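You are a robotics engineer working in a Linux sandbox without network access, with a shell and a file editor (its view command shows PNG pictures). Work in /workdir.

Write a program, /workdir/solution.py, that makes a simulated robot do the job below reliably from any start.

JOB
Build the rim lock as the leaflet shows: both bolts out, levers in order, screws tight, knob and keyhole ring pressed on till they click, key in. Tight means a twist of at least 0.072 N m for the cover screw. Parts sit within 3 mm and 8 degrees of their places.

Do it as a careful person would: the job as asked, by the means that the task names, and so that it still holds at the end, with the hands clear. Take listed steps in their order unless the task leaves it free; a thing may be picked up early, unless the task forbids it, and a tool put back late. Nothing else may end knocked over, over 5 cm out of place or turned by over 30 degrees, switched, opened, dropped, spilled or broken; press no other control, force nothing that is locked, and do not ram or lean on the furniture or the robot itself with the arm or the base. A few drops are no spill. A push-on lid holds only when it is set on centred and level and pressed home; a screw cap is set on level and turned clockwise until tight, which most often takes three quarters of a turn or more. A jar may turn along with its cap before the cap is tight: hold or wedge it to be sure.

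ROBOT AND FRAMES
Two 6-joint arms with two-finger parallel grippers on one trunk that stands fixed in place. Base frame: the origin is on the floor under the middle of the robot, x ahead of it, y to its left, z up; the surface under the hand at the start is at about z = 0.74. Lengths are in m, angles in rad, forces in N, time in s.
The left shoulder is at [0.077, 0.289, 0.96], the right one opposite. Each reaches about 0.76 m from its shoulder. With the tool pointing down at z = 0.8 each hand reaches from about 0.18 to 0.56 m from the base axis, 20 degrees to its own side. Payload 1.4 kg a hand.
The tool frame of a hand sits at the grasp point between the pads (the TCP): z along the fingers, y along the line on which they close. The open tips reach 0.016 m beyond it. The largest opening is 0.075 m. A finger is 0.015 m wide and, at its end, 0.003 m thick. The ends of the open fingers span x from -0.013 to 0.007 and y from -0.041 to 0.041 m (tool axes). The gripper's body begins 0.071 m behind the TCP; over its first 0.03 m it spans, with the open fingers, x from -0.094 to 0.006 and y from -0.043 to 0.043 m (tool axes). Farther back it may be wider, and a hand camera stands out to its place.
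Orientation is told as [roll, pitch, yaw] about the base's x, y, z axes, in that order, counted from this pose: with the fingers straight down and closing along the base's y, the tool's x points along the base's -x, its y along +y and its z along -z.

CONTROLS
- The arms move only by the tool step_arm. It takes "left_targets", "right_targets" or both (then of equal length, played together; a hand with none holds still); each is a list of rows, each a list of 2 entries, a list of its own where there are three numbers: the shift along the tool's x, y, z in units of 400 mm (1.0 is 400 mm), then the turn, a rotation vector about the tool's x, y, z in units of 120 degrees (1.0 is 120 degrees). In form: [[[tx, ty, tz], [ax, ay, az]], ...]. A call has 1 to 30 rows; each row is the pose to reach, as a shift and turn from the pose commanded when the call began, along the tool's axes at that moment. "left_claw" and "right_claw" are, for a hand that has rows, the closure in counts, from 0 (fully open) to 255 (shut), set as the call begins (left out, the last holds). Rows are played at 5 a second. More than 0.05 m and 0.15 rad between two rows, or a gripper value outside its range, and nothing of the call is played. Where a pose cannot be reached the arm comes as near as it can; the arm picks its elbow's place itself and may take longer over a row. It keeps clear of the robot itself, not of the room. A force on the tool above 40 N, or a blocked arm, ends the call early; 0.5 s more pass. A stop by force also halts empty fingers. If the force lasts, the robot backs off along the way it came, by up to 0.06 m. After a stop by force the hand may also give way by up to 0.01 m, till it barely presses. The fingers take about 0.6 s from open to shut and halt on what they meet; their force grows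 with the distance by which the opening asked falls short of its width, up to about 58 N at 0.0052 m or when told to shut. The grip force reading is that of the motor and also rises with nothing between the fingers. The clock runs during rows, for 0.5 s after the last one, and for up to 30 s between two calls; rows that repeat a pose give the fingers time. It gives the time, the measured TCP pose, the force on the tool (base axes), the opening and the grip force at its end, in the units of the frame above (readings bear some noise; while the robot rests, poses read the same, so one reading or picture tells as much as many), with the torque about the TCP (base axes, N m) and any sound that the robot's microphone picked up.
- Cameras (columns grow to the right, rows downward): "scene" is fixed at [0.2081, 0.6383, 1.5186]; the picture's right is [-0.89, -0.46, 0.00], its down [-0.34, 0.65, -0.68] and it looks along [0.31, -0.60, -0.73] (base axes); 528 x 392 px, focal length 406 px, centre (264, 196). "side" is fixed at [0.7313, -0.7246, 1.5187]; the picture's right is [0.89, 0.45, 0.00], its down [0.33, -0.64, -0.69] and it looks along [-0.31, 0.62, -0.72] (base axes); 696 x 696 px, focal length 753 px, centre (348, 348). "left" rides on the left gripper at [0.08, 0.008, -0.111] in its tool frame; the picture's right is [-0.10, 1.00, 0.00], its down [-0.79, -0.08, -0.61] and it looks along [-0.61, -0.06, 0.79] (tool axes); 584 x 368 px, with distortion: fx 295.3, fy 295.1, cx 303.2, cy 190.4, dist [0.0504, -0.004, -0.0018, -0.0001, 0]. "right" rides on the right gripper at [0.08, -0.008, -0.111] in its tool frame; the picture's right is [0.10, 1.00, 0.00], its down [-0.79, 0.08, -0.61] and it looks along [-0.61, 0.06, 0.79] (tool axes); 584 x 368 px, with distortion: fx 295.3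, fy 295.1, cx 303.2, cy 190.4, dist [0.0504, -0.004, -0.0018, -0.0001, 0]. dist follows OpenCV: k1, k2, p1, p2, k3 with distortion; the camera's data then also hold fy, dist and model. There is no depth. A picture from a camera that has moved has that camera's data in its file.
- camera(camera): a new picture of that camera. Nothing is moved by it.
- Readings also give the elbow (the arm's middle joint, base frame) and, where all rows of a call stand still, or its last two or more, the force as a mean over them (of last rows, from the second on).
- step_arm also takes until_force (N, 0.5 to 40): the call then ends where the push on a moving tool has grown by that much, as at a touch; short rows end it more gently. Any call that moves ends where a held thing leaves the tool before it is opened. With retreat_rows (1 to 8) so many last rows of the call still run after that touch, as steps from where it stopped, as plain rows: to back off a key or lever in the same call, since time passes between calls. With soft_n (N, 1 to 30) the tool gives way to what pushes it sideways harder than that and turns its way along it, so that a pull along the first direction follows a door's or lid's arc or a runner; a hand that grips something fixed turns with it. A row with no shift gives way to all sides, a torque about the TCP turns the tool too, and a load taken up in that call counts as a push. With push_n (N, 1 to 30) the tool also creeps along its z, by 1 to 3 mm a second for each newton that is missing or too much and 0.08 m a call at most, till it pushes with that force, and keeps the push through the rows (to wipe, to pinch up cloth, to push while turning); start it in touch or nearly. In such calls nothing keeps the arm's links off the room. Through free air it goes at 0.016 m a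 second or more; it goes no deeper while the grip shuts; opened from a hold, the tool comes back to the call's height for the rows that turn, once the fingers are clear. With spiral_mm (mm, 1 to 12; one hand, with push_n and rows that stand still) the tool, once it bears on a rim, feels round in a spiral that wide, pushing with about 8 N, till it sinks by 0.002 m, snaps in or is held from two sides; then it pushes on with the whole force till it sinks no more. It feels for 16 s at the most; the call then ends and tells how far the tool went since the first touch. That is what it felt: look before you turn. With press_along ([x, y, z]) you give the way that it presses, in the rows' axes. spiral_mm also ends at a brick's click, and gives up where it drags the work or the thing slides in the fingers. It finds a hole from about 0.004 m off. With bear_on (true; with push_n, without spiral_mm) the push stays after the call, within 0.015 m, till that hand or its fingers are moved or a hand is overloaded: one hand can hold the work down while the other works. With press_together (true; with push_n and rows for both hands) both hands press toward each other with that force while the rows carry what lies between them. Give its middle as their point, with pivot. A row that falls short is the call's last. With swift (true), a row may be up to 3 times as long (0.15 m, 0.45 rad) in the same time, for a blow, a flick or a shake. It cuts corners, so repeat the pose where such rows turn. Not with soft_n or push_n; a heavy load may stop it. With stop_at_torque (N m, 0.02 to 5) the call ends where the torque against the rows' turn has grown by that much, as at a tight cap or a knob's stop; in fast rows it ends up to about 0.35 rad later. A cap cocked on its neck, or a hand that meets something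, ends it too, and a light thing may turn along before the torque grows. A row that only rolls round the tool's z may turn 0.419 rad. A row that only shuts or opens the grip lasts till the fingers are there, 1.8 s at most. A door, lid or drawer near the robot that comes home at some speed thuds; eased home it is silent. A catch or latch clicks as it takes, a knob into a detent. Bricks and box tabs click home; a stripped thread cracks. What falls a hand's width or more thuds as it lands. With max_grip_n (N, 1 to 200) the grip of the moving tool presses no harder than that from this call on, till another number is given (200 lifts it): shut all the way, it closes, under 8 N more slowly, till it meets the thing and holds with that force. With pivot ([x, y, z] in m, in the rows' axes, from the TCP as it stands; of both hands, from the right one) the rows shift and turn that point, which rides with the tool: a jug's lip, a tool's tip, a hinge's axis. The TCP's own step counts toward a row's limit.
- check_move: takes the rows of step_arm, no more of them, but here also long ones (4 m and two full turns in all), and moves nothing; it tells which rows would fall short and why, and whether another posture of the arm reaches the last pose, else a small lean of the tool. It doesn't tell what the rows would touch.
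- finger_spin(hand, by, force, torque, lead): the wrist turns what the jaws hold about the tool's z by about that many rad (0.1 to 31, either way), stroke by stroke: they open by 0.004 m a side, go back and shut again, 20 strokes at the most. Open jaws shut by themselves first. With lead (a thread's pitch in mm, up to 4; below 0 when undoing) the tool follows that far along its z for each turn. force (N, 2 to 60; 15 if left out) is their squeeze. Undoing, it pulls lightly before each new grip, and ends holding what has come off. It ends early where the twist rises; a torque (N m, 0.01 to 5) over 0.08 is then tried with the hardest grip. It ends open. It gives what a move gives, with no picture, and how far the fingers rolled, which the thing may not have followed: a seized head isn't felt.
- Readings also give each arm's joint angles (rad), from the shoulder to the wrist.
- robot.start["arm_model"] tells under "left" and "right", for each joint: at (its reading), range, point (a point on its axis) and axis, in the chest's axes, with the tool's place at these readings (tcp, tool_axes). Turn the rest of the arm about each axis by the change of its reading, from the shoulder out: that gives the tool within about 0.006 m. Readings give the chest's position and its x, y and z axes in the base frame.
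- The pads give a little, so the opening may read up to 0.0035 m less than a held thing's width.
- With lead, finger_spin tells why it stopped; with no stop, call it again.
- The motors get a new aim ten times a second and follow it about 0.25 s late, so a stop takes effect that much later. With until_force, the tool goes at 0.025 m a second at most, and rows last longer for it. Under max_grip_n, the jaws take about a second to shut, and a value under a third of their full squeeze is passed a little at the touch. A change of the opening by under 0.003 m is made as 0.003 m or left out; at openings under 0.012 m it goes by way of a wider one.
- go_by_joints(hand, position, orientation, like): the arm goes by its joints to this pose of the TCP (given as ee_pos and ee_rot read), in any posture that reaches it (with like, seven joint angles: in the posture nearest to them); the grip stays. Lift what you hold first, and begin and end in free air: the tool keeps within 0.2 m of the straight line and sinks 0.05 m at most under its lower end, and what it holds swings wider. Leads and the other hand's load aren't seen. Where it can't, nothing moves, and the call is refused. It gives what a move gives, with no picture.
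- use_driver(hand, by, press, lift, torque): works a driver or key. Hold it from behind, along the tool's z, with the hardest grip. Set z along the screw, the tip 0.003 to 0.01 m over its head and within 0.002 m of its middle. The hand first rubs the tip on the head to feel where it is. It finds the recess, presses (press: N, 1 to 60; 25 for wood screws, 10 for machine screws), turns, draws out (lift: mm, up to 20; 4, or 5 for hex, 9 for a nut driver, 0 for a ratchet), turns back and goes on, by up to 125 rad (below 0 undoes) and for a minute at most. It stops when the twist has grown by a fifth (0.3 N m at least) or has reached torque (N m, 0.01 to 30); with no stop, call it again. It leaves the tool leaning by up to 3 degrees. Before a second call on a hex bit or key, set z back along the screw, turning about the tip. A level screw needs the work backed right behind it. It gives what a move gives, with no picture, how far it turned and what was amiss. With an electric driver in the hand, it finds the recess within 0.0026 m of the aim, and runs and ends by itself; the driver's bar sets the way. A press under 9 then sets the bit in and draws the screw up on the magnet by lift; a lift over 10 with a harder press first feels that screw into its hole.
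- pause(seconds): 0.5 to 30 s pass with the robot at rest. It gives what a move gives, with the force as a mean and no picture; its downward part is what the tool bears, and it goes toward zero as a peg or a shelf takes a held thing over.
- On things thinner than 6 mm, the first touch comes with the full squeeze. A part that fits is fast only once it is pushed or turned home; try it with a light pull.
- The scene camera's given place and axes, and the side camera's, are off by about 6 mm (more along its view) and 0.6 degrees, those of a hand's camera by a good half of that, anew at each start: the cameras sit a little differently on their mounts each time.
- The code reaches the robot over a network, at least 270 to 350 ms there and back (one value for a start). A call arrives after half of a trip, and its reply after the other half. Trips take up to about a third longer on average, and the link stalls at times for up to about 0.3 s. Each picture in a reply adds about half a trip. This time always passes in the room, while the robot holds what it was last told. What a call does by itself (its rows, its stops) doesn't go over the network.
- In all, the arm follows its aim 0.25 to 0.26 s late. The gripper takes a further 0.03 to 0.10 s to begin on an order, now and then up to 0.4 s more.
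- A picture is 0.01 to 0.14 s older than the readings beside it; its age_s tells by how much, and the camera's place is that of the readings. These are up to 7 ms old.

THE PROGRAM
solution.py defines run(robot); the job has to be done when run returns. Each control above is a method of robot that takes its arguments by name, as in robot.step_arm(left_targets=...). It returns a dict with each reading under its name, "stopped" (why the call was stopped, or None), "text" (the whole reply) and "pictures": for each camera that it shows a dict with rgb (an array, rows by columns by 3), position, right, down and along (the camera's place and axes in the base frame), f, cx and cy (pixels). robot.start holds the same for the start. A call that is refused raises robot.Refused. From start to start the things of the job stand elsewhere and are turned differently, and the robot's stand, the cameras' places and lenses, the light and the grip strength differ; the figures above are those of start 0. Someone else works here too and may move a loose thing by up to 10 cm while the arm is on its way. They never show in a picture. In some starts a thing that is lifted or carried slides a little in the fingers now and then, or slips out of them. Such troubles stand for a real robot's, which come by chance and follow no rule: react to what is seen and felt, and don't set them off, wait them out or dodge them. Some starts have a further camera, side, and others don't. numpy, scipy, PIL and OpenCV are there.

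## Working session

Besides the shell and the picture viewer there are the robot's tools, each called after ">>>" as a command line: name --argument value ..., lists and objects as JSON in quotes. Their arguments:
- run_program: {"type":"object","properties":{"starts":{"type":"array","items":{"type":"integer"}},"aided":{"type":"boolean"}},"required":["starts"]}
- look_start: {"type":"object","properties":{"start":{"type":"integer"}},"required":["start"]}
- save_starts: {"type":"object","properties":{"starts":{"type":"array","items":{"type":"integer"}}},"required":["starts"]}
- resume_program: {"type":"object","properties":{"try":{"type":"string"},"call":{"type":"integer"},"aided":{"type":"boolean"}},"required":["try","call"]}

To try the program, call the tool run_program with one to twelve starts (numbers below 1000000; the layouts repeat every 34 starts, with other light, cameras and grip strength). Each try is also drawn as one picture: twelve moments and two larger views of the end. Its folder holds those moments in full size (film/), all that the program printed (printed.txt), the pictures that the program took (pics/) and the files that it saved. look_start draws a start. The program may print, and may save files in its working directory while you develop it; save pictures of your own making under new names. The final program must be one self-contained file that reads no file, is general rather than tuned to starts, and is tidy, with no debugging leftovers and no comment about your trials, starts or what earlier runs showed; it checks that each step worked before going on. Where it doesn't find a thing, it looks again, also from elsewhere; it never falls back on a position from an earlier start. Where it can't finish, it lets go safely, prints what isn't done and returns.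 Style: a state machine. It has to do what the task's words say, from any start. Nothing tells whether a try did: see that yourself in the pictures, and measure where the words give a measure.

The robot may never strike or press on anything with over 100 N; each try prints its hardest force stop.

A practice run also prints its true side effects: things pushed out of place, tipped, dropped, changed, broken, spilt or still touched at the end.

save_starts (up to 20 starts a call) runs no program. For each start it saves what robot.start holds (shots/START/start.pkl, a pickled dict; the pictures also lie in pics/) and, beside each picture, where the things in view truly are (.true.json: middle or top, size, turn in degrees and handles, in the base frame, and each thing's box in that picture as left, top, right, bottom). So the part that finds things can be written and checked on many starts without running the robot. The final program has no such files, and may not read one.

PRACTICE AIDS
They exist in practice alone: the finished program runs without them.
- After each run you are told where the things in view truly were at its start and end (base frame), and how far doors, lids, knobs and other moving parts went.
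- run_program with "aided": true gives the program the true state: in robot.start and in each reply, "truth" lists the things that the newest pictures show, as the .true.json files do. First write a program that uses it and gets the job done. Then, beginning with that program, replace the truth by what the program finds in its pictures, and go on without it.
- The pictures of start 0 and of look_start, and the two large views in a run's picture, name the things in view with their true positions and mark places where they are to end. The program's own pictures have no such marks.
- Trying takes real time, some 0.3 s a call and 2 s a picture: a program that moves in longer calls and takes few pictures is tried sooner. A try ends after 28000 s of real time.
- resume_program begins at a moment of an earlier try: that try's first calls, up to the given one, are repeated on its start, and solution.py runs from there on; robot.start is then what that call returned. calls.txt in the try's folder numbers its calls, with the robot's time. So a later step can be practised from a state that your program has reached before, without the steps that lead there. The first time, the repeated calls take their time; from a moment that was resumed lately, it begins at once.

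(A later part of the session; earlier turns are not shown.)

```bash
cd /workdir && cat src/j_plan.py src/g_parts.py
```

```text
# ---------------------------------------------------------------- choosing hands and grips

RELEASE = 3.5
HAND = hand_points(0)
SPREAD = hand_points(1) - HAND
SIGHT = np.linspace((80, 0, -111), (15, 0, 16), 10)
MARGIN = np.clip(-HAND[:, 2] - 10, 0, 35) / 5


def moved(tools, by):
    tools = tools.copy()
    tools[..., :3, 3] += by
    return tools


def hand_at(tools, openings):
    return apply_each(tools, HAND + SPREAD * np.asarray(openings)[..., None, None])


def roomiest_opening(tool, width, least, things):
    """The opening, at least so much over a part's width, that leaves the fingers most room from it and from other things."""
    openings = np.minimum(width + np.arange(least, max(17, least + 1), 1.5), WIDEST)
    points = hand_at(tool[None], openings)
    dip = np.maximum(TABLE + 0.5 - points[..., 2].min(1), 0)
    return openings[np.min([gaps(points, things).min(1), (openings - width) / 2, 9 - 3 * dip], axis=0).argmax()]


def spread_out(tools, costs, count):
    """Indices of up to so many cheap grips that differ in their attitudes."""
    costs, chosen = costs.copy(), []
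    while len(chosen) < count and np.isfinite(costs).any():
        chosen.append(costs.argmin())
        likeness = (tools[:, :3, :3] * tools[chosen[-1], :3, :3]).sum((1, 2))
        costs += np.exp((likeness - 3) * 8)
        costs[chosen[-1]] = np.inf
    return np.array(chosen, int)


@dataclass
class Plan:
    """A hand takes a part and puts it home, or sets it down at `stop`, or holds it out there for the other.

    With `drag` it only lays a fingertip on the part and draws it that far.
    """
    cost: float = np.inf
    arm: Arm = None
    grip: Grip = None
    stop: np.ndarray = None
    taker: Arm = None
    taker_grip: Grip = None
    drag: np.ndarray = None


def cheapest(*plans):
    return min(plans, key=lambda plan: plan.cost, default=Plan())


class Planner:
    """Weighs all grips of a part by reach and clearance, for each hand and each way to its home."""
    RELAY, HANDOVER, DRAG = 3.0, 3.5, 11.0
    MEETING = np.array([330.0, 0.0, TABLE + 190])

    def __init__(self, bench, part):
        self.bench, self.part, self.others = bench, part, bench.others(part)
        grips = [g for g in part.grips if (part.shape.gap(hand_at(g.tool, g.width + g.slack)) - MARGIN).min() > 0.4]
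        self.grips = [Grip(twin @ g.tool, g.width, g.slack, g.cost, g.final) for twin in part.twins for g in grips]
        self.tools, self.widths, self.slacks, self.own, final = (np.array([getattr(g, key) for g in self.grips])
                                                                 for key in ("tool", "width", "slack", "cost", "final"))
        self.own += part.shunned(self.tools)
        self.home = {}
        for arm in bench.arms:
            costs = np.full(len(final), np.inf)
            costs[final] = self.home_costs(arm, self.tools[final], self.widths[final])
            self.home[arm] = np.tile(costs.reshape(len(part.twins), -1).min(0), len(part.twins))

    # ---- what a pose of the hand costs

    def reach_costs(self, arm, tools, rise):
        leeway = np.minimum(arm.leeway(tools), arm.leeway(moved(tools, rise)))
        strain = 1 / np.maximum(leeway, 1)
        return np.where(leeway > 2, 4 * strain + 30 * strain ** 2 + 2.5 * (1 + tools[..., 2, 2]), np.inf)

    def costs(self, arm, tools, widths, slacks, rise, most=400):
        """The cost of each pose of the hand, which comes to it from `rise` away."""
        costs = self.reach_costs(arm, tools, rise)
        ok = np.isfinite(costs) & (platform_gap(apply_each(tools, SIGHT)) > 0).all(1)
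        heights = tools[ok, 2, :3] @ HAND.T + tools[ok, 2, :3] @ SPREAD.T * widths[ok, None] + tools[ok, 2, 3:]
        ok[ok] = (heights - MARGIN > TABLE - 0.6).all(1)
        rise = np.broadcast_to(rise, (len(tools), 3))
        for some in np.array_split(np.flatnonzero(ok), ok.sum() // most + 1):
            points = hand_at(tools[some], (widths + slacks)[some])
            spare = (platform_gap(points) - 2 * MARGIN).min(1)
            free = (self.bench.leaflet_gap(points) > MARGIN).all(1) & (spare > 2)
            room = np.min([(gaps(points + share * rise[some, None], self.others) - MARGIN).min(1)
                           for share in (0, 0.2, 0.5)], axis=0)
            cluttered = (self.bench.clutter.gap(points) < MARGIN + 1).mean(1)
            dip = np.maximum(TABLE - points[..., 2].min(1), 0)
            costs[some] += (np.where(free & (room > 0), np.maximum(3 - room, 0) ** 2 / 4, np.inf)
                            + 4 * np.sqrt(cluttered) + (dip / 1.5) ** 2 + (np.maximum(14 - spare, 0) / 4) ** 2)
        return np.where(ok, costs, np.inf)

    def home_costs(self, arm, tools, widths, lift=0.0):
        home = shifted(self.bench.case.where @ self.part.home, Z * (self.part.drop + lift))
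        steepness = unit(apply_each(home @ tools, SIGHT[:1])[:, 0] - apply(home, self.part.tip))[:, 2]
        return (self.costs(arm, home @ tools, widths, RELEASE, Z * (self.part.entry + 15)) + 2 * (1 - steepness)
                + 30 / np.maximum(arm.leeway(home @ tools), 1) ** 2)

    def pick_costs(self, arm, where, among=slice(None)):
        tools = where @ self.tools[among]
        return self.costs(arm, tools, self.widths[among], self.slacks[among], 30 * way_in(tools)) + self.own[among]

    def down_costs(self, arm, places, tools, widths):
        """What it costs to set the part down in some grips, and by how much it falls as the fingers touch first."""
        falls = np.maximum(TABLE - hand_at(places @ tools, widths)[..., 2].min(1), 0)
        return self.costs(arm, moved(places @ tools, falls[:, None] * Z), widths, 8, 35 * Z) + falls / 3, falls

    # ---- the ways home

    def without_stop(self, picks):
        plans = []
        for arm, costs in picks.items():
            g = np.argmin(costs + self.home[arm])
            plans.append(Plan(costs[g] + self.home[arm][g], arm, self.grips[g]))
        return cheapest(*plans)

    def handovers(self, arm, among):
        """For each of some grips, the best plan that passes the part on to the other hand."""
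        taker = next(other for other in self.bench.arms if other is not arm)
        onward = self.home[taker] + self.own
        takes = spread_out(self.tools, onward, 40)
        attitudes = Rotation.random(700, random_state=0).as_matrix()
        stops = np.array([pose(self.MEETING - r @ self.part.shape.centre, r) for r in attitudes])
        give, take = (self.reach_costs(a, t := stops[:, None] @ self.tools[k], -45 * t[..., :3, 2])
                      + 3 * np.maximum(a.sign * t[..., 1, 2] + 0.4, 0) for a, k in ((arm, among), (taker, takes)))
        plans = []
        for column, g in enumerate(among):
            giver = [(shape, self.tools[g] @ where) for shape, where in hand_shapes(self.widths[g] + RELEASE)]
            room = np.min([(gaps(hand_at(self.tools[takes] @ pose(-Z * back), (self.widths + self.slacks)[takes]), giver)
                            - MARGIN).min(1, initial=99) for back in (0, 15)], axis=0)
            total = give[:, column, None] + take + onward[takes] + np.where(room > 0.5, 3 / np.maximum(room, 0.5), np.inf)
            plans.append(Plan())
            if np.isfinite(total).any():
                stop, t = np.unravel_index(total.argmin(), total.shape)
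                plans[-1] = Plan(total.min() + self.HANDOVER, arm, self.grips[g], stops[stop], taker, self.grips[takes[t]])
        return plans

    def with_handover(self, picks):
        plans = []
        for arm, costs in picks.items():
            among = spread_out(self.tools, costs, 25)
            for g, plan in zip(among, self.handovers(arm, among)):
                plan.cost += costs[g]
                plans.append(plan)
        return cheapest(*plans)

    def free_places(self, rest):
        """Poses on the table, in one attitude, with room all round."""
        rng = np.random.default_rng(len(self.part.failed_grips))
        spots = rng.uniform((250, -400, 0), (520, 400, 360), (2500, 3))
        places = np.array([flat(x, y, TABLE, yaw) @ rest for x, y, yaw in spots])
        points = apply_each(places, self.part.shape.some(60 + self.part.shape.area // 200))
        room = np.minimum(gaps(points, self.others), self.bench.clutter.gap(points)).min(1)
        return places[(room > min(11, room.max() - 0.1)) & (points[..., 0].min(1) > 225)][:600]

    def with_relay(self, picks, rest, onward):
        """The best plan that sets the part down, in that attitude, where a hand can take it better."""
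        places = self.free_places(rest)
        upright = 3 * (1 + (rest @ self.tools)[:, 2, 2])
        firsts = {arm: spread_out(self.tools, costs + upright, 30) for arm, costs in picks.items()}
        seconds = {arm: spread_out(self.tools, costs + self.own + upright, 40) for arm, costs in onward.items()}
        rough = sum(np.min([(self.reach_costs(arm, places[:, None] @ self.tools[among], 45 * Z) + costs[arm][among])
                            .min(1, initial=np.inf) for arm, among in side.items()], axis=0)
                    for side, costs in ((firsts, picks), (seconds, onward)))
        best = Plan()
        for place in places[np.argsort(rough)[:25]]:
            again = min((self.pick_costs(arm, place, among) + onward[arm][among]).min(initial=np.inf)
                        for arm, among in seconds.items())
            for arm, among in firsts.items():
                costs, falls = self.down_costs(arm, place, self.tools[among], self.widths[among])
                total = picks[arm][among] + costs + again + self.RELAY
                if total.min(initial=np.inf) < best.cost:
                    k = total.argmin()
                    best = Plan(total[k], arm, self.grips[among[k]], shifted(place, falls[k] * Z))
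        return best

    def drags(self):
        """The shifts along the bench that have room, and what taking the part costs after each."""
        part = self.part
        points = apply(part.where, part.shape.some(80))
        among = np.flatnonzero((part.where @ self.tools)[:, 2, 2] < -0.5)
        among = among[::len(among) // 700 + 1]
        for by in (turn(Z, yaw) @ X * length for yaw in range(0, 360, 30) for length in (25, 55, 90)):
            swept = points + np.linspace(by / 6, by, 8)[:, None] + Z
            if gaps(swept, self.others).min() > 0 and self.bench.clutter.gap(swept[-1]).min() > 0 and swept[-1, :, 0].min() > 215:
                cost = min(self.pick_costs(arm, shifted(part.where, by), among).min(initial=np.inf) for arm in self.bench.arms)
                yield by, min(cost, 20 + (part.middle + by)[0] / 50) + np.linalg.norm(by) / 40

    def with_drag(self):
        """The best plan that draws the part, under a fingertip, to where it can be taken."""
        part, plans = self.part, []
        skin = apply(part.where, part.shape.skin)
        crest = skin[skin[:, 2] > skin[:, 2].max() - 1.5]
        turns = Rotation.random(5000, random_state=len(part.failed_grips)).as_matrix()
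        drags = sorted(self.drags(), key=lambda drag: drag[1])[:5]
        for arm, opening in itertools.product(self.bench.arms, (0.0, WIDEST)):
            spot = crest[np.argmin(np.linalg.norm(crest - arm.linkage.base, axis=1)
                                   + 2 * np.linalg.norm(crest - part.middle, axis=1))]
            tips = hand_points(opening)[:20] @ np.swapaxes(turns, 1, 2)
            lowest = np.exp(tips[..., 2:].min(1, keepdims=True) - tips[..., 2:])
            tools = np.array([pose(spot - tip, r) for tip, r in zip((tips * lowest).sum(1) / lowest.sum(1), turns)])
            tools = tools[(turns[:, 2, 2] < -0.3) & (turns[:, 2, 0] < 0.6)]
            widths = np.full(len(tools), opening)
            costs = self.costs(arm, tools, widths, 0, 20 * Z) + opening / 50 + part.shunned(inv(part.where) @ tools)
            among = np.argsort(costs)[:60]
            for by, onward in drags:
                total = costs[among] + sum(self.costs(arm, moved(tools[among], share * by), widths[among], 0, 20 * Z)
                                           for share in (0.5, 1)) / 4
                tool = inv(part.where) @ tools[among[total.argmin()]]
                plans.append(Plan(total.min() + onward + self.DRAG, arm, Grip(tool, opening, 0, 0, False), drag=by))
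        return cheapest(*plans)

    def for_pressing(self):
        """The hand and grip that take the part most nearly upright in its home."""
        home = self.bench.case.where @ self.part.home
        slants = np.degrees(np.arccos(np.clip(-(home @ self.tools)[:, 2, 2], -1, 1)))
        return self.without_stop({arm: self.pick_costs(arm, home) + slants for arm in self.bench.arms})

    def aside(self):
        """The best plan that only sets the part down somewhere else."""
        picks = {arm: self.pick_costs(arm, self.part.where) for arm in self.bench.arms}
        return self.with_relay(picks, lying(self.part.shape), self.home)

    def best(self):
        part = self.part
        picks = {arm: self.pick_costs(arm, part.where) for arm in self.bench.arms}
        upright = lying(part.shape, part.nearest_rest(part.where)[:3, :3])
        plan = self.without_stop(picks)
        if plan.cost > self.RELAY + 1.5:
            plan = cheapest(plan, self.with_relay(picks, upright, self.home))
        if plan.cost > self.HANDOVER + 3:
            plan = cheapest(plan, self.with_handover(picks))
        if not np.isfinite(plan.cost):
            rest = lying(part.shape, part.where[:3, :3])
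            onward = {arm: np.full(len(self.grips), np.inf) for arm in self.bench.arms}
            for arm, costs in onward.items():
                among = spread_out(self.tools, self.own + 10 * (1 + (rest @ self.tools)[:, 2, 2]), 25)
                costs[among] = [p.cost for p in self.handovers(arm, among)]
            plan = self.with_relay(picks, rest, onward)
        return plan if plan.cost < self.DRAG + 4 else cheapest(plan, self.with_drag())

    def face_home(self, hold):
        """Takes the held part as that of its twins which goes home best, and tells whether it can go home at all."""
        in_hands = hold.in_hand @ self.part.twins
        costs = self.home_costs(hold.arm, np.linalg.inv(in_hands), np.full(len(in_hands), hold.grip.width), 2.0)
        hold.in_hand, hold.seat = in_hands[costs.argmin()], hold.seat @ self.part.twins[costs.argmin()]
        return np.isfinite(costs.min())

    def way_down(self, hold):
        """A place on the table for a part that is in a hand, in its usual attitude if that can be."""
        shape = self.part.shape
        hanging = lying(shape, HAND_DOWN @ hold.in_hand[:3, :3], TABLE)
        for attitude in (self.part.nearest_rest(hanging), hanging, hold.where):
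            places = self.free_places(lying(shape, attitude[:3, :3]))
            costs, falls = self.down_costs(hold.arm, places, inv(hold.in_hand), np.full(len(places), hold.arm.opening))
            if np.isfinite(costs).any():
                return shifted(places[costs.argmin()], falls[costs.argmin()] * Z)
        raise Setback(f"there is no place to set the {self.part.name} down")


# ---------------------------------------------------------------- the parts and how to hold them

PAD = np.array([(x, 0, z) for z in np.arange(16, -12, -0.25) for x in np.arange(-27, 5.6, 0.25)
                if x >= -5.2 - (16 - z) * 0.8])
TILTS = steps(60, 7.5)
ASIDE = np.arange(-45, 1, 7.5)    # at these tilts the camera sees a rod in the fingers from its side
SPINS = [flat(0, 0, 0, yaw) for yaw in range(0, 360, 15)]


@dataclass
class Grip:
    tool: np.ndarray    # the tool's pose in the part's frame
    width: float
    slack: float        # how much wider than that the fingers come to it
    cost: float
    final: bool         # the part can be put home in this grip


def pinches(point, across, width, beyond, cost=0.0, final=True, down=-Z, tilts=TILTS, leans=(0,), slack=8.0):
    """Grips that close along `across` on a point, with the fingertips that far beyond it."""
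    grips = []
    for tilt in tilts:
        r = turn(Y, tilt)
        depths = PAD @ r[2]
        spot = PAD[np.abs(depths - depths.max() + beyond) < 0.2].mean(0)
        for y, lean in itertools.product((across, -across), leans):
            axes = np.c_[np.cross(y, down), y, down] @ turn(X, lean)
            grips.append(Grip(pose(point - axes @ r @ spot, axes @ r), width, slack,
                              cost + (lean / 12) ** 2, final and not lean))
    return grips


def round_about(point, width, beyond, yaws, cost=0.0, tilts=TILTS):
    return [grip for yaw in yaws for grip in pinches(point, turn(Z, yaw) @ X, width, beyond, cost, tilts=tilts)]


def any_way(point, across, width, beyond, cost=1.0, down=-Z, thin=False):
    """Grips from all sides on a line through a part. They only serve to carry it.

    A leaning hand has to go deeper for both fingers to meet the edges of a thin part.
    """
    return [grip for quarter in range(4) for lean in np.array([-1, 0, 1]) * (12 if thin else 15)
            for grip in pinches(point, across, width, beyond + thin * abs(lean) * width / 115, cost, False,
                                turn(across, 90 * quarter) @ down, steps(45, 15), [lean])]


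def askew(point, width, beyond, down):
    """Grips on a lying rod that bring it round as the fingers close."""
    return [grip for skew in (-40, -20, 20, 40)
            for grip in pinches(point, turn(down, skew) @ X, width, beyond, 1.5 + (skew / 25) ** 2, False, down,
                                steps(45, 15), (-15, 0, 15), 10 + abs(skew) / 4)]


def lying(shape, rotation=np.eye(3), height=0.0):
    """The pose in which a shape, so turned, rests with its middle over the origin."""
    corners = np.vstack(shape.corners) @ rotation.T
    low, high = corners.min(0), corners.max(0)
    return pose((*-(low + high)[:2] / 2, height - low[2]), rotation)


@dataclass(eq=False)
class Thing:
    """Something on the bench, and how to know it in a picture."""
    name: str
    shape: Shape
    colour: str
    rests: list = None          # poses in which it may lie, the likeliest first
    mark: Shape = None          # the piece of it that has the colour, if not all
    ground: str = "table"       # what is seen round that piece; None for anything else
    cue: str = "shade"          # what shows its edges best against the table
    rock: float = 0.0           # mm and degrees by which it may lie off its resting pose
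    twins: list = None          # turns that leave it as it was
    where: np.ndarray = None
    tumbled: bool = False       # it lies in none of its resting poses

    def __post_init__(self):
        self.rests = self.rests or [lying(self.shape)]
        self.twins = np.array(self.twins or [pose()])

    @property
    def middle(self):
        return apply(self.where, self.shape.centre)

    @property
    def looseness(self):
        """The spread of its pose, in base axes, about a fair guess of where it lies."""
        return sigmas((5, 5, self.rock or 0.3), (self.rock or 0.2, self.rock or 0.2, 8))

    @property
    def least_score(self):
        """The share of its edges that has to show for it to count as seen."""
        return {"steel": 0.15 if self.shape.radius < 20 else 0.25, "brass": 0.35, "any": 0.45}.get(self.colour, 0.28)

    def nearest_rest(self, where):
        """The resting pose that is nearest to a fitted one."""
        rest, twin = min(itertools.product(self.rests, self.twins), key=lambda pair: np.linalg.norm(
            (pair[0][2] - (where @ pair[1])[2] + (0, 0, 0, TABLE)) * (50, 50, 50, 1)))
        turned = (where @ twin)[:3, :3] @ rest[:3, :3].T
        place = flat(0, 0, TABLE, heading(turned[:2, 0] + turned[1::-1, 1] * (1, -1))) @ rest @ inv(twin)
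        return shifted(place, (apply(where, self.shape.centre) - apply(place, self.shape.centre)) * (1, 1, 0))

    def rests_at(self, where, within):
        """Tells whether a pose is within about so many mm of a resting one."""
        shift, angle = self.apart(where, self.nearest_rest(where))
        return shift < within + self.rock and angle < within * (2 + 40 / self.shape.radius) + self.rock

    def at_rest(self, where):
        return where if self.rock or self.tumbled else self.nearest_rest(where)

    def lay(self, where, within):
        """Takes it to lie at a pose, or in the nearest resting pose if that is within so many mm."""
        self.tumbled = not self.rests_at(where, within)
        self.where = self.at_rest(where)

    def is_round(self, where):
        return len(self.twins) >= len(SPINS) and abs(where[2, 2]) > 0.9

    def apart(self, a, b):
        """By how many mm and degrees two poses of it differ."""
        shift = np.linalg.norm(twist_between(a, b, self.shape.centre)[:3])
        if len(self.twins) >= len(SPINS):
            cosine = a[:3, 2] @ b[:3, 2]
            return shift, np.degrees(np.arccos(min(1.0, abs(cosine) if self.shape in (SPRING, RING) else cosine)))
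        return shift, min(angle_between(a @ twin, b) for twin in self.twins)


@dataclass(eq=False)
class Part(Thing):
    """A piece of the lock, and how it goes in."""
    home: np.ndarray = None     # its pose in the case's frame
    entry: float = 0.0          # how far above its home it begins to be guided
    drop: float = 0.0           # how far above its home the fingers may stop
    enough: float = 2.5         # up to this far above its home it may be let go
    proud: float = 2.2          # up to this far above its home it counts as being in, if not yet fast
    weight: float = 0.2
    slides: bool = False        # nothing holds it in its place along its x
    tip: tuple = (0, 0, 0)      # the point of it that has the least room going in
    grips: list = None
    finish: str = None          # "screw" or "press", if it has to be made fast
    failed_grips: list = field(default_factory=list)
    last_seen: tuple = (400, 0, TABLE)
    fast: bool = False
    fitted: bool = False

    def is_in(self, home):
        """Tells whether it has gone into its place, whether or not it has been made fast."""
        shift = twist_between(home, self.where, self.shape.centre)
        return np.hypot(*shift[:2]) < 2.4 and -2.5 < shift[2] < self.proud and self.apart(home, self.where)[1] < 6.5

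    def shunned(self, tools):
        """An extra cost on the grips that are like one that has failed."""
        return sum(1.5 * np.exp(((tools[:, :3, :3] * t[:3, :3]).sum((1, 2)) - 3) * 4) for t in self.failed_grips)


def fixtures():
    return (Thing("case", CASE, "dark", [pose()], mark=Shape(box(-75, 75, -56, 56, 8, RIM)), ground="warm"),
            Thing("lever rack", RACK, "warm"), Thing("spindle stand", STAND, "warm"),
            Thing("screwdriver", DRIVER, "any", [lying(DRIVER, turn(Y, 92))], ground=None, twins=SPINS))


def works():
    """The parts that go into the case, in the leaflet's order."""
    yield Part("deadbolt", DEADBOLT, "brass", home=pose((*PIVOT, FLOOR)), entry=19, weight=1.45, slides=True, tip=(30, 0, 0),
               grips=pinches((78, 0, 9), Y, 24, 3) + pinches((101, 0, 10), Y, 24, 2, 1)
               + pinches((88.5, 0, 10), X, 36.1, 4, 0.3) + any_way((80, 0, 8), Y, 24, 3)
               + any_way((80, 0, 8), Z, 16, 3, down=Y) + any_way((35, 0, 1.5), Y, 20, 2, 2))
    tail = Shape(Prism(arc(0, 0, 9.5, 98, 262) + [(31, -13.8), (31, 10), (20.3, 12.3)], 0, 3))
    flat_grips = (pinches((42, 0, 1.5), Y, 28, 2.0) + pinches((42, 0, 1.5), Y, 28, 1.3, 0.5)
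                  + pinches((12.4, 0, 1.5), X, 43.8, 1.3, 4, False, slack=4.5)
                  + pinches((60, 0, 1.5), X, 8, 1.3, 9, False, slack=4.5)
                  + any_way((42, 0, 1.5), Y, 28, 2, 2, thin=True) + any_way((55, 0, 1.5), Y, 28, 1.5, 2, thin=True)
                  + any_way((0, 0, 1.5), Y, 19.2, 1.5, 2, thin=True) + any_way((20, 0, 1.5), Z, 3, 0.5, 2, Y))
    for k, colour in enumerate(("red", "yellow", "green", "blue", "white")):
        yield Part(f"{colour} lever", LEVER, colour, [lying(LEVER, height=14), lying(LEVER)], tail, None,
                   home=pose((*PIVOT, 15 + 3 * k)), entry=16 - 3 * k, drop=0.3, enough=min(4, 14.4 - 3 * k), weight=0.4,
                   grips=flat_grips)
    yield Part("latch", LATCH, "brass", home=pose((-55.5, LATCH_LINE, FLOOR)), entry=19, weight=0.85, slides=True, tip=(85, 0, 0),
               grips=pinches((66, 0, 1.8), Y, 10, 1.8, 0.8) + pinches((127.5, 7, 11), X, 34, 2.5, 0.5)
               + any_way((119, 0, 8), Y, 20, 3, 0.5) + any_way((119, 0, 8), Z, 16, 3, down=Y)
               + any_way((85, 0, 1.8), Y, 10, 1.8))
    yield Part("follower", FOLLOWER, "brass", home=flat(*HUB, FLOOR, -90), entry=9, enough=1,
               grips=round_about((0, 0, 15.3), 17.8, 2.7, range(0, 180, 15), 0.4)
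               + round_about((0, 0, 13), 17.8, 4, range(60, 121, 15)) + any_way((0, 0, 9), Y, 17.8, 3)
               + any_way((0, 0, 9), Z, 18, 3, down=Y) + any_way((23, 0, 9.5), Y, 7, 2.5, 2))
    yield Part("spring", SPRING, "steel", [lying(SPRING, turn(Y, 90), 0.4)], cue="tint",
               twins=[spin @ pose(r=turn(X, flip)) for spin in SPINS[::2] for flip in (0, 180)],
               home=pose((40.5, LATCH_LINE, 21.5), turn(Y, 90)), entry=12.5, drop=2, enough=4.5, proud=5.7,
               grips=pinches((0, 0, 0), Y, 12, 2.5, down=X) + pinches((0, 0, 0), Y, 12, 2.5, 0.7, down=X, slack=4.5)
               + any_way((0, 0, 8), Y, 12, 3) + pinches((0, 0, 0), Z, 27, 3.5, 2, False, down=X))


def trim():
    """The cover and what goes onto it, in the leaflet's order."""
    yield Part("cover", COVER, "dark", [lying(COVER, height=8)], rock=12, home=pose((0, 0, RIM)), entry=4.3,
               enough=2, weight=2.9, tip=(-46, 0, 0),
               grips=[grip for off in steps(75, 15) for grip in round_about((*HUB, 9), 23.8, 5, [22 + off], (off / 35) ** 2)])
    level = turn(X, 79.5) @ -Z
    by_head = (pinches((0, 0, 15.9), X, 8.8, 3.5, tilts=[0]) + pinches((0, 0, 15.9), X, 8.8, 4, 1, down=level)
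               + pinches((0, 0, 15.9), X, 8.8, 3.2, 1.2, False, level, leans=steps(20, 10))
               + askew((0, 0, 15.9), 8.8, 3.2, level)
               + pinches((0, 0, 8.9), np.cross(level, X), 17.8, 2.4, 3, False, level, steps(45, 15), (-15, 0, 15)))
    for name, hole in zip(("first", "second"), SCREW_HOLES):
        yield Part(f"{name} screw", SCREW, "steel", [lying(SCREW, turn(X, -79.5))], cue="tint", twins=SPINS,
                   home=pose((*hole, LID - 14)), entry=14, drop=6, enough=9.2, proud=9.5, grips=by_head, finish="screw")
    upright = [grip for tilt in (*ASIDE, 7.5) for cost in [(tilt / 30) ** 2 + (tilt > 0) / 2]
               for grip in pinches((0, 0, 32), X, 8, 7, cost, tilts=[tilt])
               + round_about((0, 0, 43), 7.7, 8, range(15, 90, 15), cost + 2.5, [tilt])]
    yield Part("spindle", SPINDLE, "steel", twins=SPINS[::6], home=flat(*HUB, FLOOR), entry=33.5, drop=11, enough=13.5,
               grips=upright + pinches((0, 0, 49), X, 7.7, 3.5, 4, down=Y) + any_way((0, 0, 20), X, 8, 3.5)
               + any_way((0, 0, 47), X, 7.7, 3.5))
    yield Part("rose", ROSE, "brass", twins=SPINS, home=pose((*HUB, LID)), entry=11.5, enough=4, weight=0.45,
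               grips=pinches((0, 0, 1.2), X, 46, 1.2) + pinches((0, 0, 1.2), X, 46, 3, 1, False, Z)
               + pinches((0, 0, 1.2), X, 46, 3, 2, False, Y))
    yield Part("keyhole ring", RING, "brass", twins=SPINS + [spin @ pose(9 * Z, turn(X, 180)) for spin in SPINS],
               home=pose((*RING_SEAT, LID)), entry=4.2, proud=3.5, finish="press",
               grips=pinches((0, 0, 6.3), X, 32, 3.2) + pinches((0, 0, 4.5), X, 32, 3, 1, False, Y))
    slanting = [grip for slope, width in ((30, 45.2), (45, 41.3), (60, 36.9)) for grip in pinches(
        (0, 0, 32.3), turn(Y, slope) @ X, width, 8, slope / 12, False, turn(Y, slope) @ -Z, steps(75, 7.5))]
    yield Part("knob", KNOB, "white", twins=SPINS, home=pose((*HUB, 45.5)), entry=20.5, enough=15, proud=16, weight=1.4,
               finish="press", grips=pinches((0, 0, 32.3), X, 48.8, 10) + any_way((0, 0, 32.3), X, 48.8, 8)
               + any_way((0, 0, 8), X, 22.4, 4) + slanting)
    level = turn(X, 97) @ -Z
    yield Part("key", KEY, "steel", [lying(KEY, turn(X, -97))], cue="tint", home=pose((*KEYHOLE, FLOOR)), entry=26, enough=9,
               grips=pinches((0, 0, 76), Y, 3.6, 13, tilts=ASIDE) + pinches((0, 0, 73.5), X, 32, 7, 3, tilts=ASIDE)
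               + pinches((0, 0, 76), Y, 3.6, 13, 5) + pinches((0, 0, 73.5), X, 32, 7, 8)
               + pinches((0, 0, 38), X, 6, 4, 0, False, level, leans=steps(30, 10))
               + pinches((0, 0, 26), X, 6, 4, 1, False, level, leans=steps(30, 10))
               + askew((0, 0, 38), 6, 4, level) + any_way((0, 0, 38), X, 6, 3, 1.5) + any_way((0, 0, 38), Y, 6, 3, 1.5))
```

```bash
cd /workdir && cat src/i_bench.py src/e_find.py
```

```text
# ---------------------------------------------------------------- what is known of the bench

class Bench:
    """The things on the bench, where they are, and the pictures that tell so."""
    HEADROOM, CLOSE = 22, (200, 230, 270, 340, 420)
    SPOTS = np.array(list(itertools.product(range(170, 820, 20), range(-530, 540, 20), [TABLE])))

    def __init__(self, arms):
        self.arms = arms
        self.case, self.rack, self.stand, self.driver = fixtures()
        self.parts = [*works(), *trim()]
        self.named = {part.name: part for part in self.parts}
        self.things = [self.case, self.rack, self.stand, self.driver, *self.parts]
        self.views, self.bench_views, self.lock_views = [], [], []
        self.rounds = 0
        self.clutter = None

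    def others(self, *things):
        return [(other.shape, other.where) for other in self.things if other.where is not None and other not in things]

    def over_lock(self, point, margin):
        return all(np.abs(apply(inv(self.case.where), point)[:2]) < np.add((75, 56), margin))

    def match(self, views, part, where):
        """A match for a part near a pose, by the cue that shows its edges best there."""
        cue = "shade" if self.over_lock(apply(where, part.shape.centre), 5) else part.cue
        return Match(views, part.shape, self.others(part), cue)

    def roof(self, points):
        """The height of whatever stands on the bench beneath or beside each point."""
        heights = self.clutter.roof(points)
        for shape, where in self.others():
            corners = apply(where, np.vstack(shape.corners))
            near = ((points > corners.min(0) - 20) & (points < corners.max(0) + 20))[..., :2].all(-1)
            heights[near] = np.maximum(heights[near], corners[:, 2].max())
        return heights

    def leaflet_gap(self, points):
        return self.clutter.leaflet_gap(points)

    def use(self, arm):
        """Gets the other arm out of the way of this one."""
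        for other in self.arms:
            if other is not arm:
                other.park()
        return arm

    def look_at(self, spot, distances=CLOSE):
        """A picture of a spot from the hand that can see it from most nearly above."""
        def awkwardness(arm):
            tools, flaws = arm.vantages(spot, distances)
            return (flaws + 0.05 * arm.effort(tools)).min(initial=np.inf)
        return self.use(min(self.arms, key=awkwardness)).look_at(spot, distances)

    def look_twice(self, spot, distances=CLOSE, details=()):
        """Two pictures of a spot, and of some details round it, from well apart; none if it is out of reach."""
        pairs = []
        for arm in self.arms:
            tools, flaws = arm.vantages(spot, distances)
            if len(details) and len(tools):
                own = next(view for view in self.bench_views if view.arm is arm)
                flaws += 3 * (1 - clarity(own, tools @ arm.mount, details)).sum(1)
            pairs.append((*arm.stereo(spot, tools, flaws), arm))
        _, tools, arm = min(pairs, key=lambda pair: pair[0])
        return [self.look_from(arm, tool) for tool in tools]

    def look_from(self, arm, tool):
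        self.use(arm).open_wide()
        arm.travel(tool)
        return arm.look()

    # ---- surveying

    def look_round(self):
        """Takes pictures till every spot of the bench has been in plain sight, each time from other places."""
        rng, views, wanted = np.random.default_rng(self.rounds), [], np.ones(len(self.SPOTS), np.float32)
        self.rounds += 1
        for arm in self.arms:
            self.use(arm).open_wide()
            own = arm.sign * self.SPOTS[:, 1] > 0
            spots = rng.choice(self.SPOTS[own], 200)
            tools = np.concatenate([rng.permutation(arm.vantages(spot, [340])[0])[:12] for spot in spots])
            clarities, chosen = clarity(arm.look(), tools @ arm.mount, self.SPOTS), []
            while (gains := np.minimum(clarities, wanted) @ (own * wanted ** 2)).max() > 1.5:
                chosen.append(gains.argmax())
                wanted = np.maximum(wanted - clarities[chosen[-1]], 0)
            while chosen:
                views.append(self.look_from(arm, tools[chosen.pop(arm.effort(tools[chosen]).argmin())]))
        return views

    def calibrate(self, sightings):
        adjust(self.arms, sightings)
        for view in self.views:
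            view.arm.place(view)

    def settle_case(self, sightings):
        """Calibrates on the largest group of sightings of the case that agree."""
        poses = [sighting.view.camera @ sighting.seen for sighting in sightings]
        agree = np.array([[np.linalg.norm((a - b)[:3, 3]) < 50 and angle_between(a, b) < 15 for b in poses] for a in poses])
        best = np.argmax(agree @ [sighting.score for sighting in sightings])
        self.case.where = poses[best]
        self.calibrate(list(itertools.compress(sightings, agree[best])))

    def survey(self):
        """Finds the case, measures the arms against it, and then finds everything else."""
        self.bench_views = self.look_round()
        self.views += self.bench_views
        for arm in self.arms:
            own = [view for view in self.views if view.arm is arm]
            arm.find_eye([view.picture for view in own])
            for view in own:
                arm.place(view)
        self.views += [self.look_at(place[:3, 3], [380]) for _, place in likely_places(self.case, pose(), self.views, [], 1)]
        sightings = list(filter(None, (first_sighting(self.case, view) for view in self.views)))
        if not sightings:
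            raise Setback("the lock case was not found")
        self.settle_case(sightings)
        for arm in self.arms[::-1]:
            for tool in varied_vantages(arm, self.case.middle, 6):
                self.views.append(self.look_from(arm, tool))
                sightings += filter(None, [first_sighting(self.case, self.views[-1])])
        self.settle_case(sightings)
        plain = [part for part in self.parts if part.colour != "steel"]
        things = [self.rack, self.stand, *sorted(plain, key=lambda part: -part.shape.radius)]
        for _ in range(2):
            for thing in things:
                self.locate(thing, self.views)
            self.calibrate([sighting for view in self.views for thing in (self.case, *things)
                            if thing.where is not None and (sighting := next_sighting(thing, view, self.others(thing)))])
            self.clutter = Clutter(self.views, [(shape, where) for shape, where in self.others() if shape.radius > 50])
        self.locate(self.driver, self.views)
        self.named["spindle"].where = None if self.stand.where is None else shifted(self.stand.where, Z * 4)
        for name in ("key", "spring", "first screw", "second screw"):
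            self.identify(self.named[name], self.views)
        self.clutter = Clutter(self.views, self.others())
        for arm in self.arms:
            arm.ground = self
        seats = np.vstack([apply(self.case.where @ part.home, part.shape.some(8)) for part in self.parts])
        self.lock_views = [self.register(view) for view in self.look_twice(self.case.middle, (230, 260, 290), seats)]
        for view in self.bench_views + self.lock_views:
            view.keep(self.things)
        self.views = []

    def off_leaflet(self, points):
        return self.clutter is None or self.leaflet_gap(points * (1, 1, 0) + TABLE * Z) > 6

    def on_rack(self, points):
        return self.rack.where is not None and gaps(points, [(RACK, self.rack.where)]) < Shape.REACH

    def sightings(self, thing, views):
        """The places at which some pictures may show a thing, as (likelihood, pose), the likeliest first."""
        for rest in thing.rests:
            if apply(rest, np.vstack(thing.shape.corners))[:, 2].min() < 10:
                found = search(thing, rest, views, self.others(thing), self.off_leaflet)
            else:
                found = search(thing, rest, views, self.others(thing, self.rack), self.on_rack)
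            if found and found[0][0] > 0.4 * thing.least_score:
                return found
        return []

    def locate(self, thing, views):
        """Looks for a thing in some pictures, and tells how likely it is to lie where it was found."""
        likelihood, thing.where = (self.sightings(thing, views) or [(0, None)])[0]
        thing.tumbled = likelihood > 0 and thing.cue == "tint" and sunk_share(thing.shape, thing.where, self.others(thing)) > 0.02
        return likelihood

    def identify(self, part, views):
        """Locates a part with close looks at its likeliest places, since from afar a stain or a glint may pass for it."""
        part.where = None
        for _, where in self.sightings(part, views)[:4]:
            views += self.look_twice(apply(where, part.shape.centre))
            if self.locate(part, views) > 0.5 * part.least_score + 0.12:
                break

    def sight_lock(self, view, *in_front):
        """The case's pose as a close picture has it."""
        cover = self.named["cover"]
        anchor, place = (cover, cover.home) if cover.fitted else (self.case, pose())
        match = Match([view], anchor.shape, [*self.others(anchor), *in_front])
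        _, found = track(match, anchor.where, pose(anchor.middle), sigmas((1.5, 1.5, 0.6), (0.3, 0.3, 0.7)),
                         (steps(6, 1), steps(6, 1), [0], [0], [0], steps(2, 1)))
        return found @ inv(place)

    def register(self, view):
        """Corrects a picture's camera so that it shows the case where that is known to be."""
        view.camera = self.case.where @ inv(self.sight_lock(view)) @ view.camera
        return view


class Clutter:
    """Where the table bears something that is none of the known things."""
    HEIGHT, LAYER = 28, 12

    def __init__(self, views, known):
        chart = Chart(views, TABLE + 3, known, "table")
        x, y = np.moveaxis(chart.cells[..., :2], -1, 0)
        taken = ndimage.binary_opening(chart.looks[0] < -0.5, np.ones((4, 4)))
        leaflet = ndimage.binary_opening(taken & (x > LEAFLET_FOOT) & (np.abs(y) < 500), np.ones((12, 50)))
        foot = ndimage.minimum_filter1d(np.where(leaflet, x, np.inf).min(0), 25)
        heights = np.where(leaflet, np.minimum((x - foot) / LEAFLET_SLOPE, LEAFLET_TOP), -1)
        heights[-1] = LEAFLET_TOP
        for shape, where in known:
            if shape is COVER:    # what it lies on stays behind
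                taken |= (np.abs(apply(inv(where), chart.cells)[..., :2]) < shape.high[:2]).all(-1)
        self.low = chart.low
        self.distances = np.array([ndimage.distance_transform_edt(~solid).astype(np.float16) * Chart.CELL for solid in (
            taken, *[heights >= level for level in range(0, LEAFLET_TOP + 1, self.LAYER)])])

    def _at(self, layers, points):
        cells = np.clip(np.rint((points[..., :2] - self.low) / Chart.CELL), 0, np.array(self.distances.shape[1:]) - 1)
        return self.distances[(layers, *np.moveaxis(cells.astype(int), -1, 0))]

    def gap(self, points):
        return np.maximum(self._at(0, points), points[..., 2] - TABLE - self.HEIGHT)

    def roof(self, points):
        tall = np.where(points[..., 0] > LEAFLET_FOOT + 80, 100, self.HEIGHT + 10)
        return TABLE + np.where(self._at(0, points) < 20, tall, 10)

    def leaflet_gap(self, points):
        """How far points stay from the leaflet that leans at the back of the bench."""
        up = points[..., 2] - TABLE
        return np.maximum(self._at(1 + up.clip(0, LEAFLET_TOP).astype(int) // self.LAYER, points), up - LEAFLET_TOP)


# ---------------------------------------------------------------- finding things by their colours

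def ramp(values, low, high):
    return np.clip((values - low) / (high - low), 0, 1)


def sharpness(sights):
    """How large the table looks along some lines of sight; 1 from 250 mm straight above."""
    return np.abs(sights[..., 2]) * 250 / (sights ** 2).sum(-1)


def silhouette(view, things, grow):
    """Marks the pixels that some things may cover."""
    mask = np.zeros(view.rgb.shape[:2], np.uint8)
    for shape, where in things:
        for corners in shape.corners:
            points = apply(where, corners)
            points = points[(points - view.eye) @ view.camera[:3, 2] > 10]
            if len(points) > 2:
                cv2.fillConvexPoly(mask, cv2.convexHull(np.rint(view.project(points)).astype(np.int32)), 1)
    return cv2.dilate(mask, np.ones((2 * grow + 1,) * 2, np.uint8)) > 0


def clarity(view, cameras, spots):
    """From 0 to 1, how well each spot on the table would show if a picture were taken from each of some poses."""
    free = np.pad(~silhouette(view, view.hand_shapes(), 14)[14:-14, 14:-14], 14).astype(np.float32)
    return np.array([sample(free, view.project(apply(view.camera @ inv(camera), spots))) * past_platform(spots, camera[:3, 3])
                     * ramp(sharpness(spots - camera[:3, 3]), 0.28, 0.55).astype(np.float32) for camera in cameras])


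class Masks:
    """Pictures with values from 0 to 1, by name. They are kept packed, since there are many."""

    def __init__(self, **masks):
        self.packed = {}
        for name, mask in masks.items():
            self[name] = mask

    def __setitem__(self, name, mask):
        self.packed[name] = zlib.compress((mask * 255).astype(np.uint8).tobytes(), 1), mask.shape

    def __getitem__(self, name):
        data, shape = self.packed[name]
        return np.frombuffer(zlib.decompress(data), np.uint8).reshape(shape) / np.float32(255)


def materials(view):
    """How much each pixel looks like each material, judged against the table near it."""
    tints = view.tints(0.8)
    light, green, blue = np.moveaxis(tints, -1, 0)
    free = ~silhouette(view, view.hand_shapes(), 4) & past_platform(view.ground(TABLE), view.eye)
    teal = free & (green > 0.1) & (green < 0.45) & (blue < 0.7 * green + 0.02) & (blue > -0.15)
    usual = np.median(tints[teal], axis=0) if teal.sum() > 500 else np.array([4.9, 0.2, 0.0])
    plain = free & (np.abs(green - usual[1]) < 0.09) & (np.abs(blue - usual[2]) < 0.06)
    bright = (light > usual[0] + 0.3) & (green > -0.03) & (blue > -0.15)
    broad = cv2.morphologyEx((bright | ~free).astype(np.uint8), cv2.MORPH_OPEN, np.ones((61, 61), np.uint8)) > 0
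    sunlit = free & bright & (broad | (green > 0.06))
    weights = ((plain & (light > usual[0] - 0.25)) | sunlit).astype(np.float32)[..., None]
    sums = cv2.GaussianBlur(np.dstack([tints * weights, weights]), (0, 0), 14)
    light, green, blue = np.moveaxis(tints - (sums[..., :3] + 0.01 * usual) / (sums[..., 3:] + 0.01), -1, 0)
    warm = ramp(-green - blue, 0.22, 0.42) * ramp(-blue, 0.02, 0.1)
    dark = ramp(-light, -0.3, -0.1) * ramp(blue - green, 0.1, 0.2) * (1 - warm)
    foreign = np.maximum(ramp(-green, 0.04, 0.11), ramp(np.abs(blue), 0.1, 0.2))
    glaring = ramp(light, 0.05, 0.25) * foreign
    return Masks(free=free, table=1 - foreign, any=foreign, warm=warm, dark=dark, steel=foreign * (1 - warm),
                 brass=np.maximum(warm, glaring), white=glaring * ramp(blue, -0.22, -0.12),
                 yellow=ramp(-blue, 0.3, 0.5) * ramp(-green, 0.1, 0.2), red=ramp(blue - green, 0.5, 0.8),
                 green=ramp(green - blue, 0.25, 0.5), blue=ramp(blue, 0.2, 0.35))


class Chart:
    """What some pictures show of a level plane, seen from above.

    For each material named, `looks` tells from -1 to 1 how much each cell looks like it; slightly below 0 where it was not seen.
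    """
    CELL = 2.0
    LOW, HIGH = np.array([130.0, -660.0]), np.array([830.0, 600.0])

    def __init__(self, views, height, known, *names):
        eyes = np.array([view.eye[:2] for view in views])
        self.low = np.maximum(self.LOW, eyes.min(0) - 420)
        axes = [np.arange(a, b, self.CELL) for a, b in zip(self.low, np.minimum(self.HIGH, eyes.max(0) + 420))]
        self.cells = np.dstack([*np.meshgrid(*axes, indexing="ij"), np.full([len(a) for a in axes], height)])
        votes, weights = -0.0002, 0.001
        for view in views:
            view.materials = view.materials or materials(view)
            uv = view.project(self.cells).astype(np.float32)
            clear = view.materials["free"] * ~silhouette(view, known, 2)
            weight = cv2.remap(clear, uv, None, cv2.INTER_LINEAR) * sharpness(self.cells - view.eye).astype(np.float32) ** 4
            shares = np.array([cv2.remap(view.materials[name], uv, None, cv2.INTER_LINEAR) for name in names])
            votes, weights = votes + weight * (2 * shares - 1), weights + weight
        self.looks = votes / weights


def table_top(looks):
    """Marks the cells of a chart that lie within the table's edges, given how much each looks like the table."""
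    plain, patch = (looks > 0.3).astype(np.uint8), np.ones((11, 11), np.uint8)
    plain = cv2.morphologyEx(plain, cv2.MORPH_OPEN, patch, borderValue=0)
    return plain.any() and cv2.fillConvexPoly(plain, cv2.convexHull(cv2.findNonZero(plain)), 1) > 0


def stencils(shape, rest, yaws):
    """For each yaw, weights over the shape's footprint and over a band round it."""
    stride = 2 if shape.radius > 50 else 1
    voxels = stride * np.argwhere(shape.voxels[::stride, ::stride, ::stride])
    points = apply(rest, shape.origin + (voxels + 0.5) * shape.VOXEL)[:, :2]
    half = int(np.linalg.norm(points, axis=1).max() / Chart.CELL) + 10
    fine = np.zeros((4 * (2 * half + 1),) * 2, np.uint8)
    fine[tuple((4 * (points / Chart.CELL + half + 0.5)).astype(int).T)] = 1
    fine = cv2.morphologyEx(fine, cv2.MORPH_CLOSE, np.ones((3, 3), np.uint8))
    away = ndimage.distance_transform_edt(1 - fine) * Chart.CELL / 4
    masks = np.dstack([fine, (away > 2 + shape.radius / 60) & (away < 7 + shape.radius / 20)]).astype(np.float32)
    masks = cv2.resize(masks, None, fx=0.25, fy=0.25, interpolation=cv2.INTER_AREA)
    for yaw in yaws:
        turned = cv2.warpAffine(masks, cv2.getRotationMatrix2D((half, half), yaw, 1), masks.shape[:2])
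        yield np.moveaxis(turned / turned.sum((0, 1)), -1, 0)


def likely_places(part, rest, views, known, count, possible=None):
    """The places at which the colours best suit the part, as (suitability, frame on the table)."""
    mark = part.mark or part.shape
    chart = Chart(views, TABLE + apply(rest, mark.centre)[2], known, part.colour, part.ground or part.colour)
    inside, around = chart.looks[0], chart.looks[1] * (1 if part.ground else -1)
    top = table_top(around) if part.ground == "table" else True
    if part.cue == "tint":    # it might be the end of something larger
        around = around - 4 * np.maximum(-around - 0.25, 0)
    yaws = [0.0] if part.is_round(rest) else np.arange(0, 360, np.clip(600 / mark.radius, 4, 20))
    best, headings = np.full_like(inside, -1), np.zeros_like(inside)
    for yaw, (inner, outer) in zip(yaws, stencils(mark, rest, yaws)):
        fit = (cv2.filter2D(inside, -1, inner, borderType=cv2.BORDER_CONSTANT)
               + cv2.filter2D(around, -1, outer, borderType=cv2.BORDER_CONSTANT)) / 2
        headings[fit > best], best = yaw, np.maximum(best, fit)
    best *= top & (possible(chart.cells) if possible else True)
    peaks = np.argwhere((best == ndimage.maximum_filter(best, int(mark.radius / 5) + 5)) & (best > 0.22))
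    peaks = sorted(map(tuple, peaks), key=lambda cell: -best[cell])[:count]
    return [(best[i, j], flat(*chart.cells[i, j, :2], TABLE, float(headings[i, j]))) for i, j in peaks]


def best_views(views, shape, where, known, count):
    """The pictures that show most of a shape, and show it largest."""
    points = apply(where, shape.some(40))
    worth = [view.sees(points, known).mean() ** 2 * view.eye[2] / np.linalg.norm(view.eye - points.mean(0)) ** 2
             for view in views]
    return [views[k] for k in np.argsort(worth)[::-1][:count] if worth[k] > 0.3 * max(worth)]


def fit_lying(part, guess, views, known):
    """Score and pose of a part that lies about where its colours were seen."""
    shift, yaw = 4 + part.shape.radius / 30, 6 + 400 / part.shape.radius
    match = Match(views, part.shape, known, part.cue)
    frame = pose(apply(guess, part.shape.centre))
    stride = max(1.0, shift / 6)
    yaws = [0] if part.is_round(guess) else steps(yaw, min(5.0, 150 * stride / part.shape.radius))
    guess = match.search(guess, frame, steps(shift, stride), steps(shift, stride), [0], [0], [0], yaws)
    if part.rock:
        for scale in (1, 0.5):
            rock = steps(part.rock * scale, 4 * scale)
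            guess = match.search(guess, frame, *[steps(6 * scale, 3 * scale)] * 2, rock, rock, rock, steps(2, 2) * scale)
    found = match.refine(guess, frame, part.looseness + sigmas((0, 0, 0.8), 0))
    return match.score(found), found


def score_singly(part, where, views, known):
    """A part's mean score by both cues in each picture by itself, since each camera may be a little off."""
    matches = [Match([view], part.shape, known, cue) for view in views for cue in ("shade", "tint")]
    frame, doubt = pose(apply(where, part.shape.centre)), sigmas((1.5, 1.5, 0.5), (0.3, 0.3, 3))
    return np.mean([match.score(match.refine(where, frame, doubt)) for match in matches])


def sunk_share(shape, where, things):
    """The share of a shape that would lie within some other things."""
    return (gaps(apply(where, shape.some(100)), things) < 0.5).mean()


def search(part, rest, views, known, possible):
    """Sightings of a part as (likelihood, pose), the best first."""
    sightings, middle = [], pose(apply(rest, (part.mark or part.shape).centre) * (1, 1, 0))
    for suitability, place in likely_places(part, rest, views, known, 6 if part.cue == "tint" else 3, possible):
        chosen = best_views(views, part.shape, place @ rest, known, 3)
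        score, found = max((fit_lying(part, place @ middle @ flat(0, 0, 0, flip) @ inv(middle) @ rest, chosen, known)
                            for flip in ((0,) if part.is_round(rest) else (0, 180))), key=lambda fit: fit[0])
        if sunk_share(part.shape, found, known) < (0.4 if part.cue == "tint" else 0.15):
            score = score_singly(part, found, chosen, known) if part.cue == "tint" and chosen else score
            sightings.append((score * suitability, found))
    return sorted(sightings, key=lambda s: -s[0])
```

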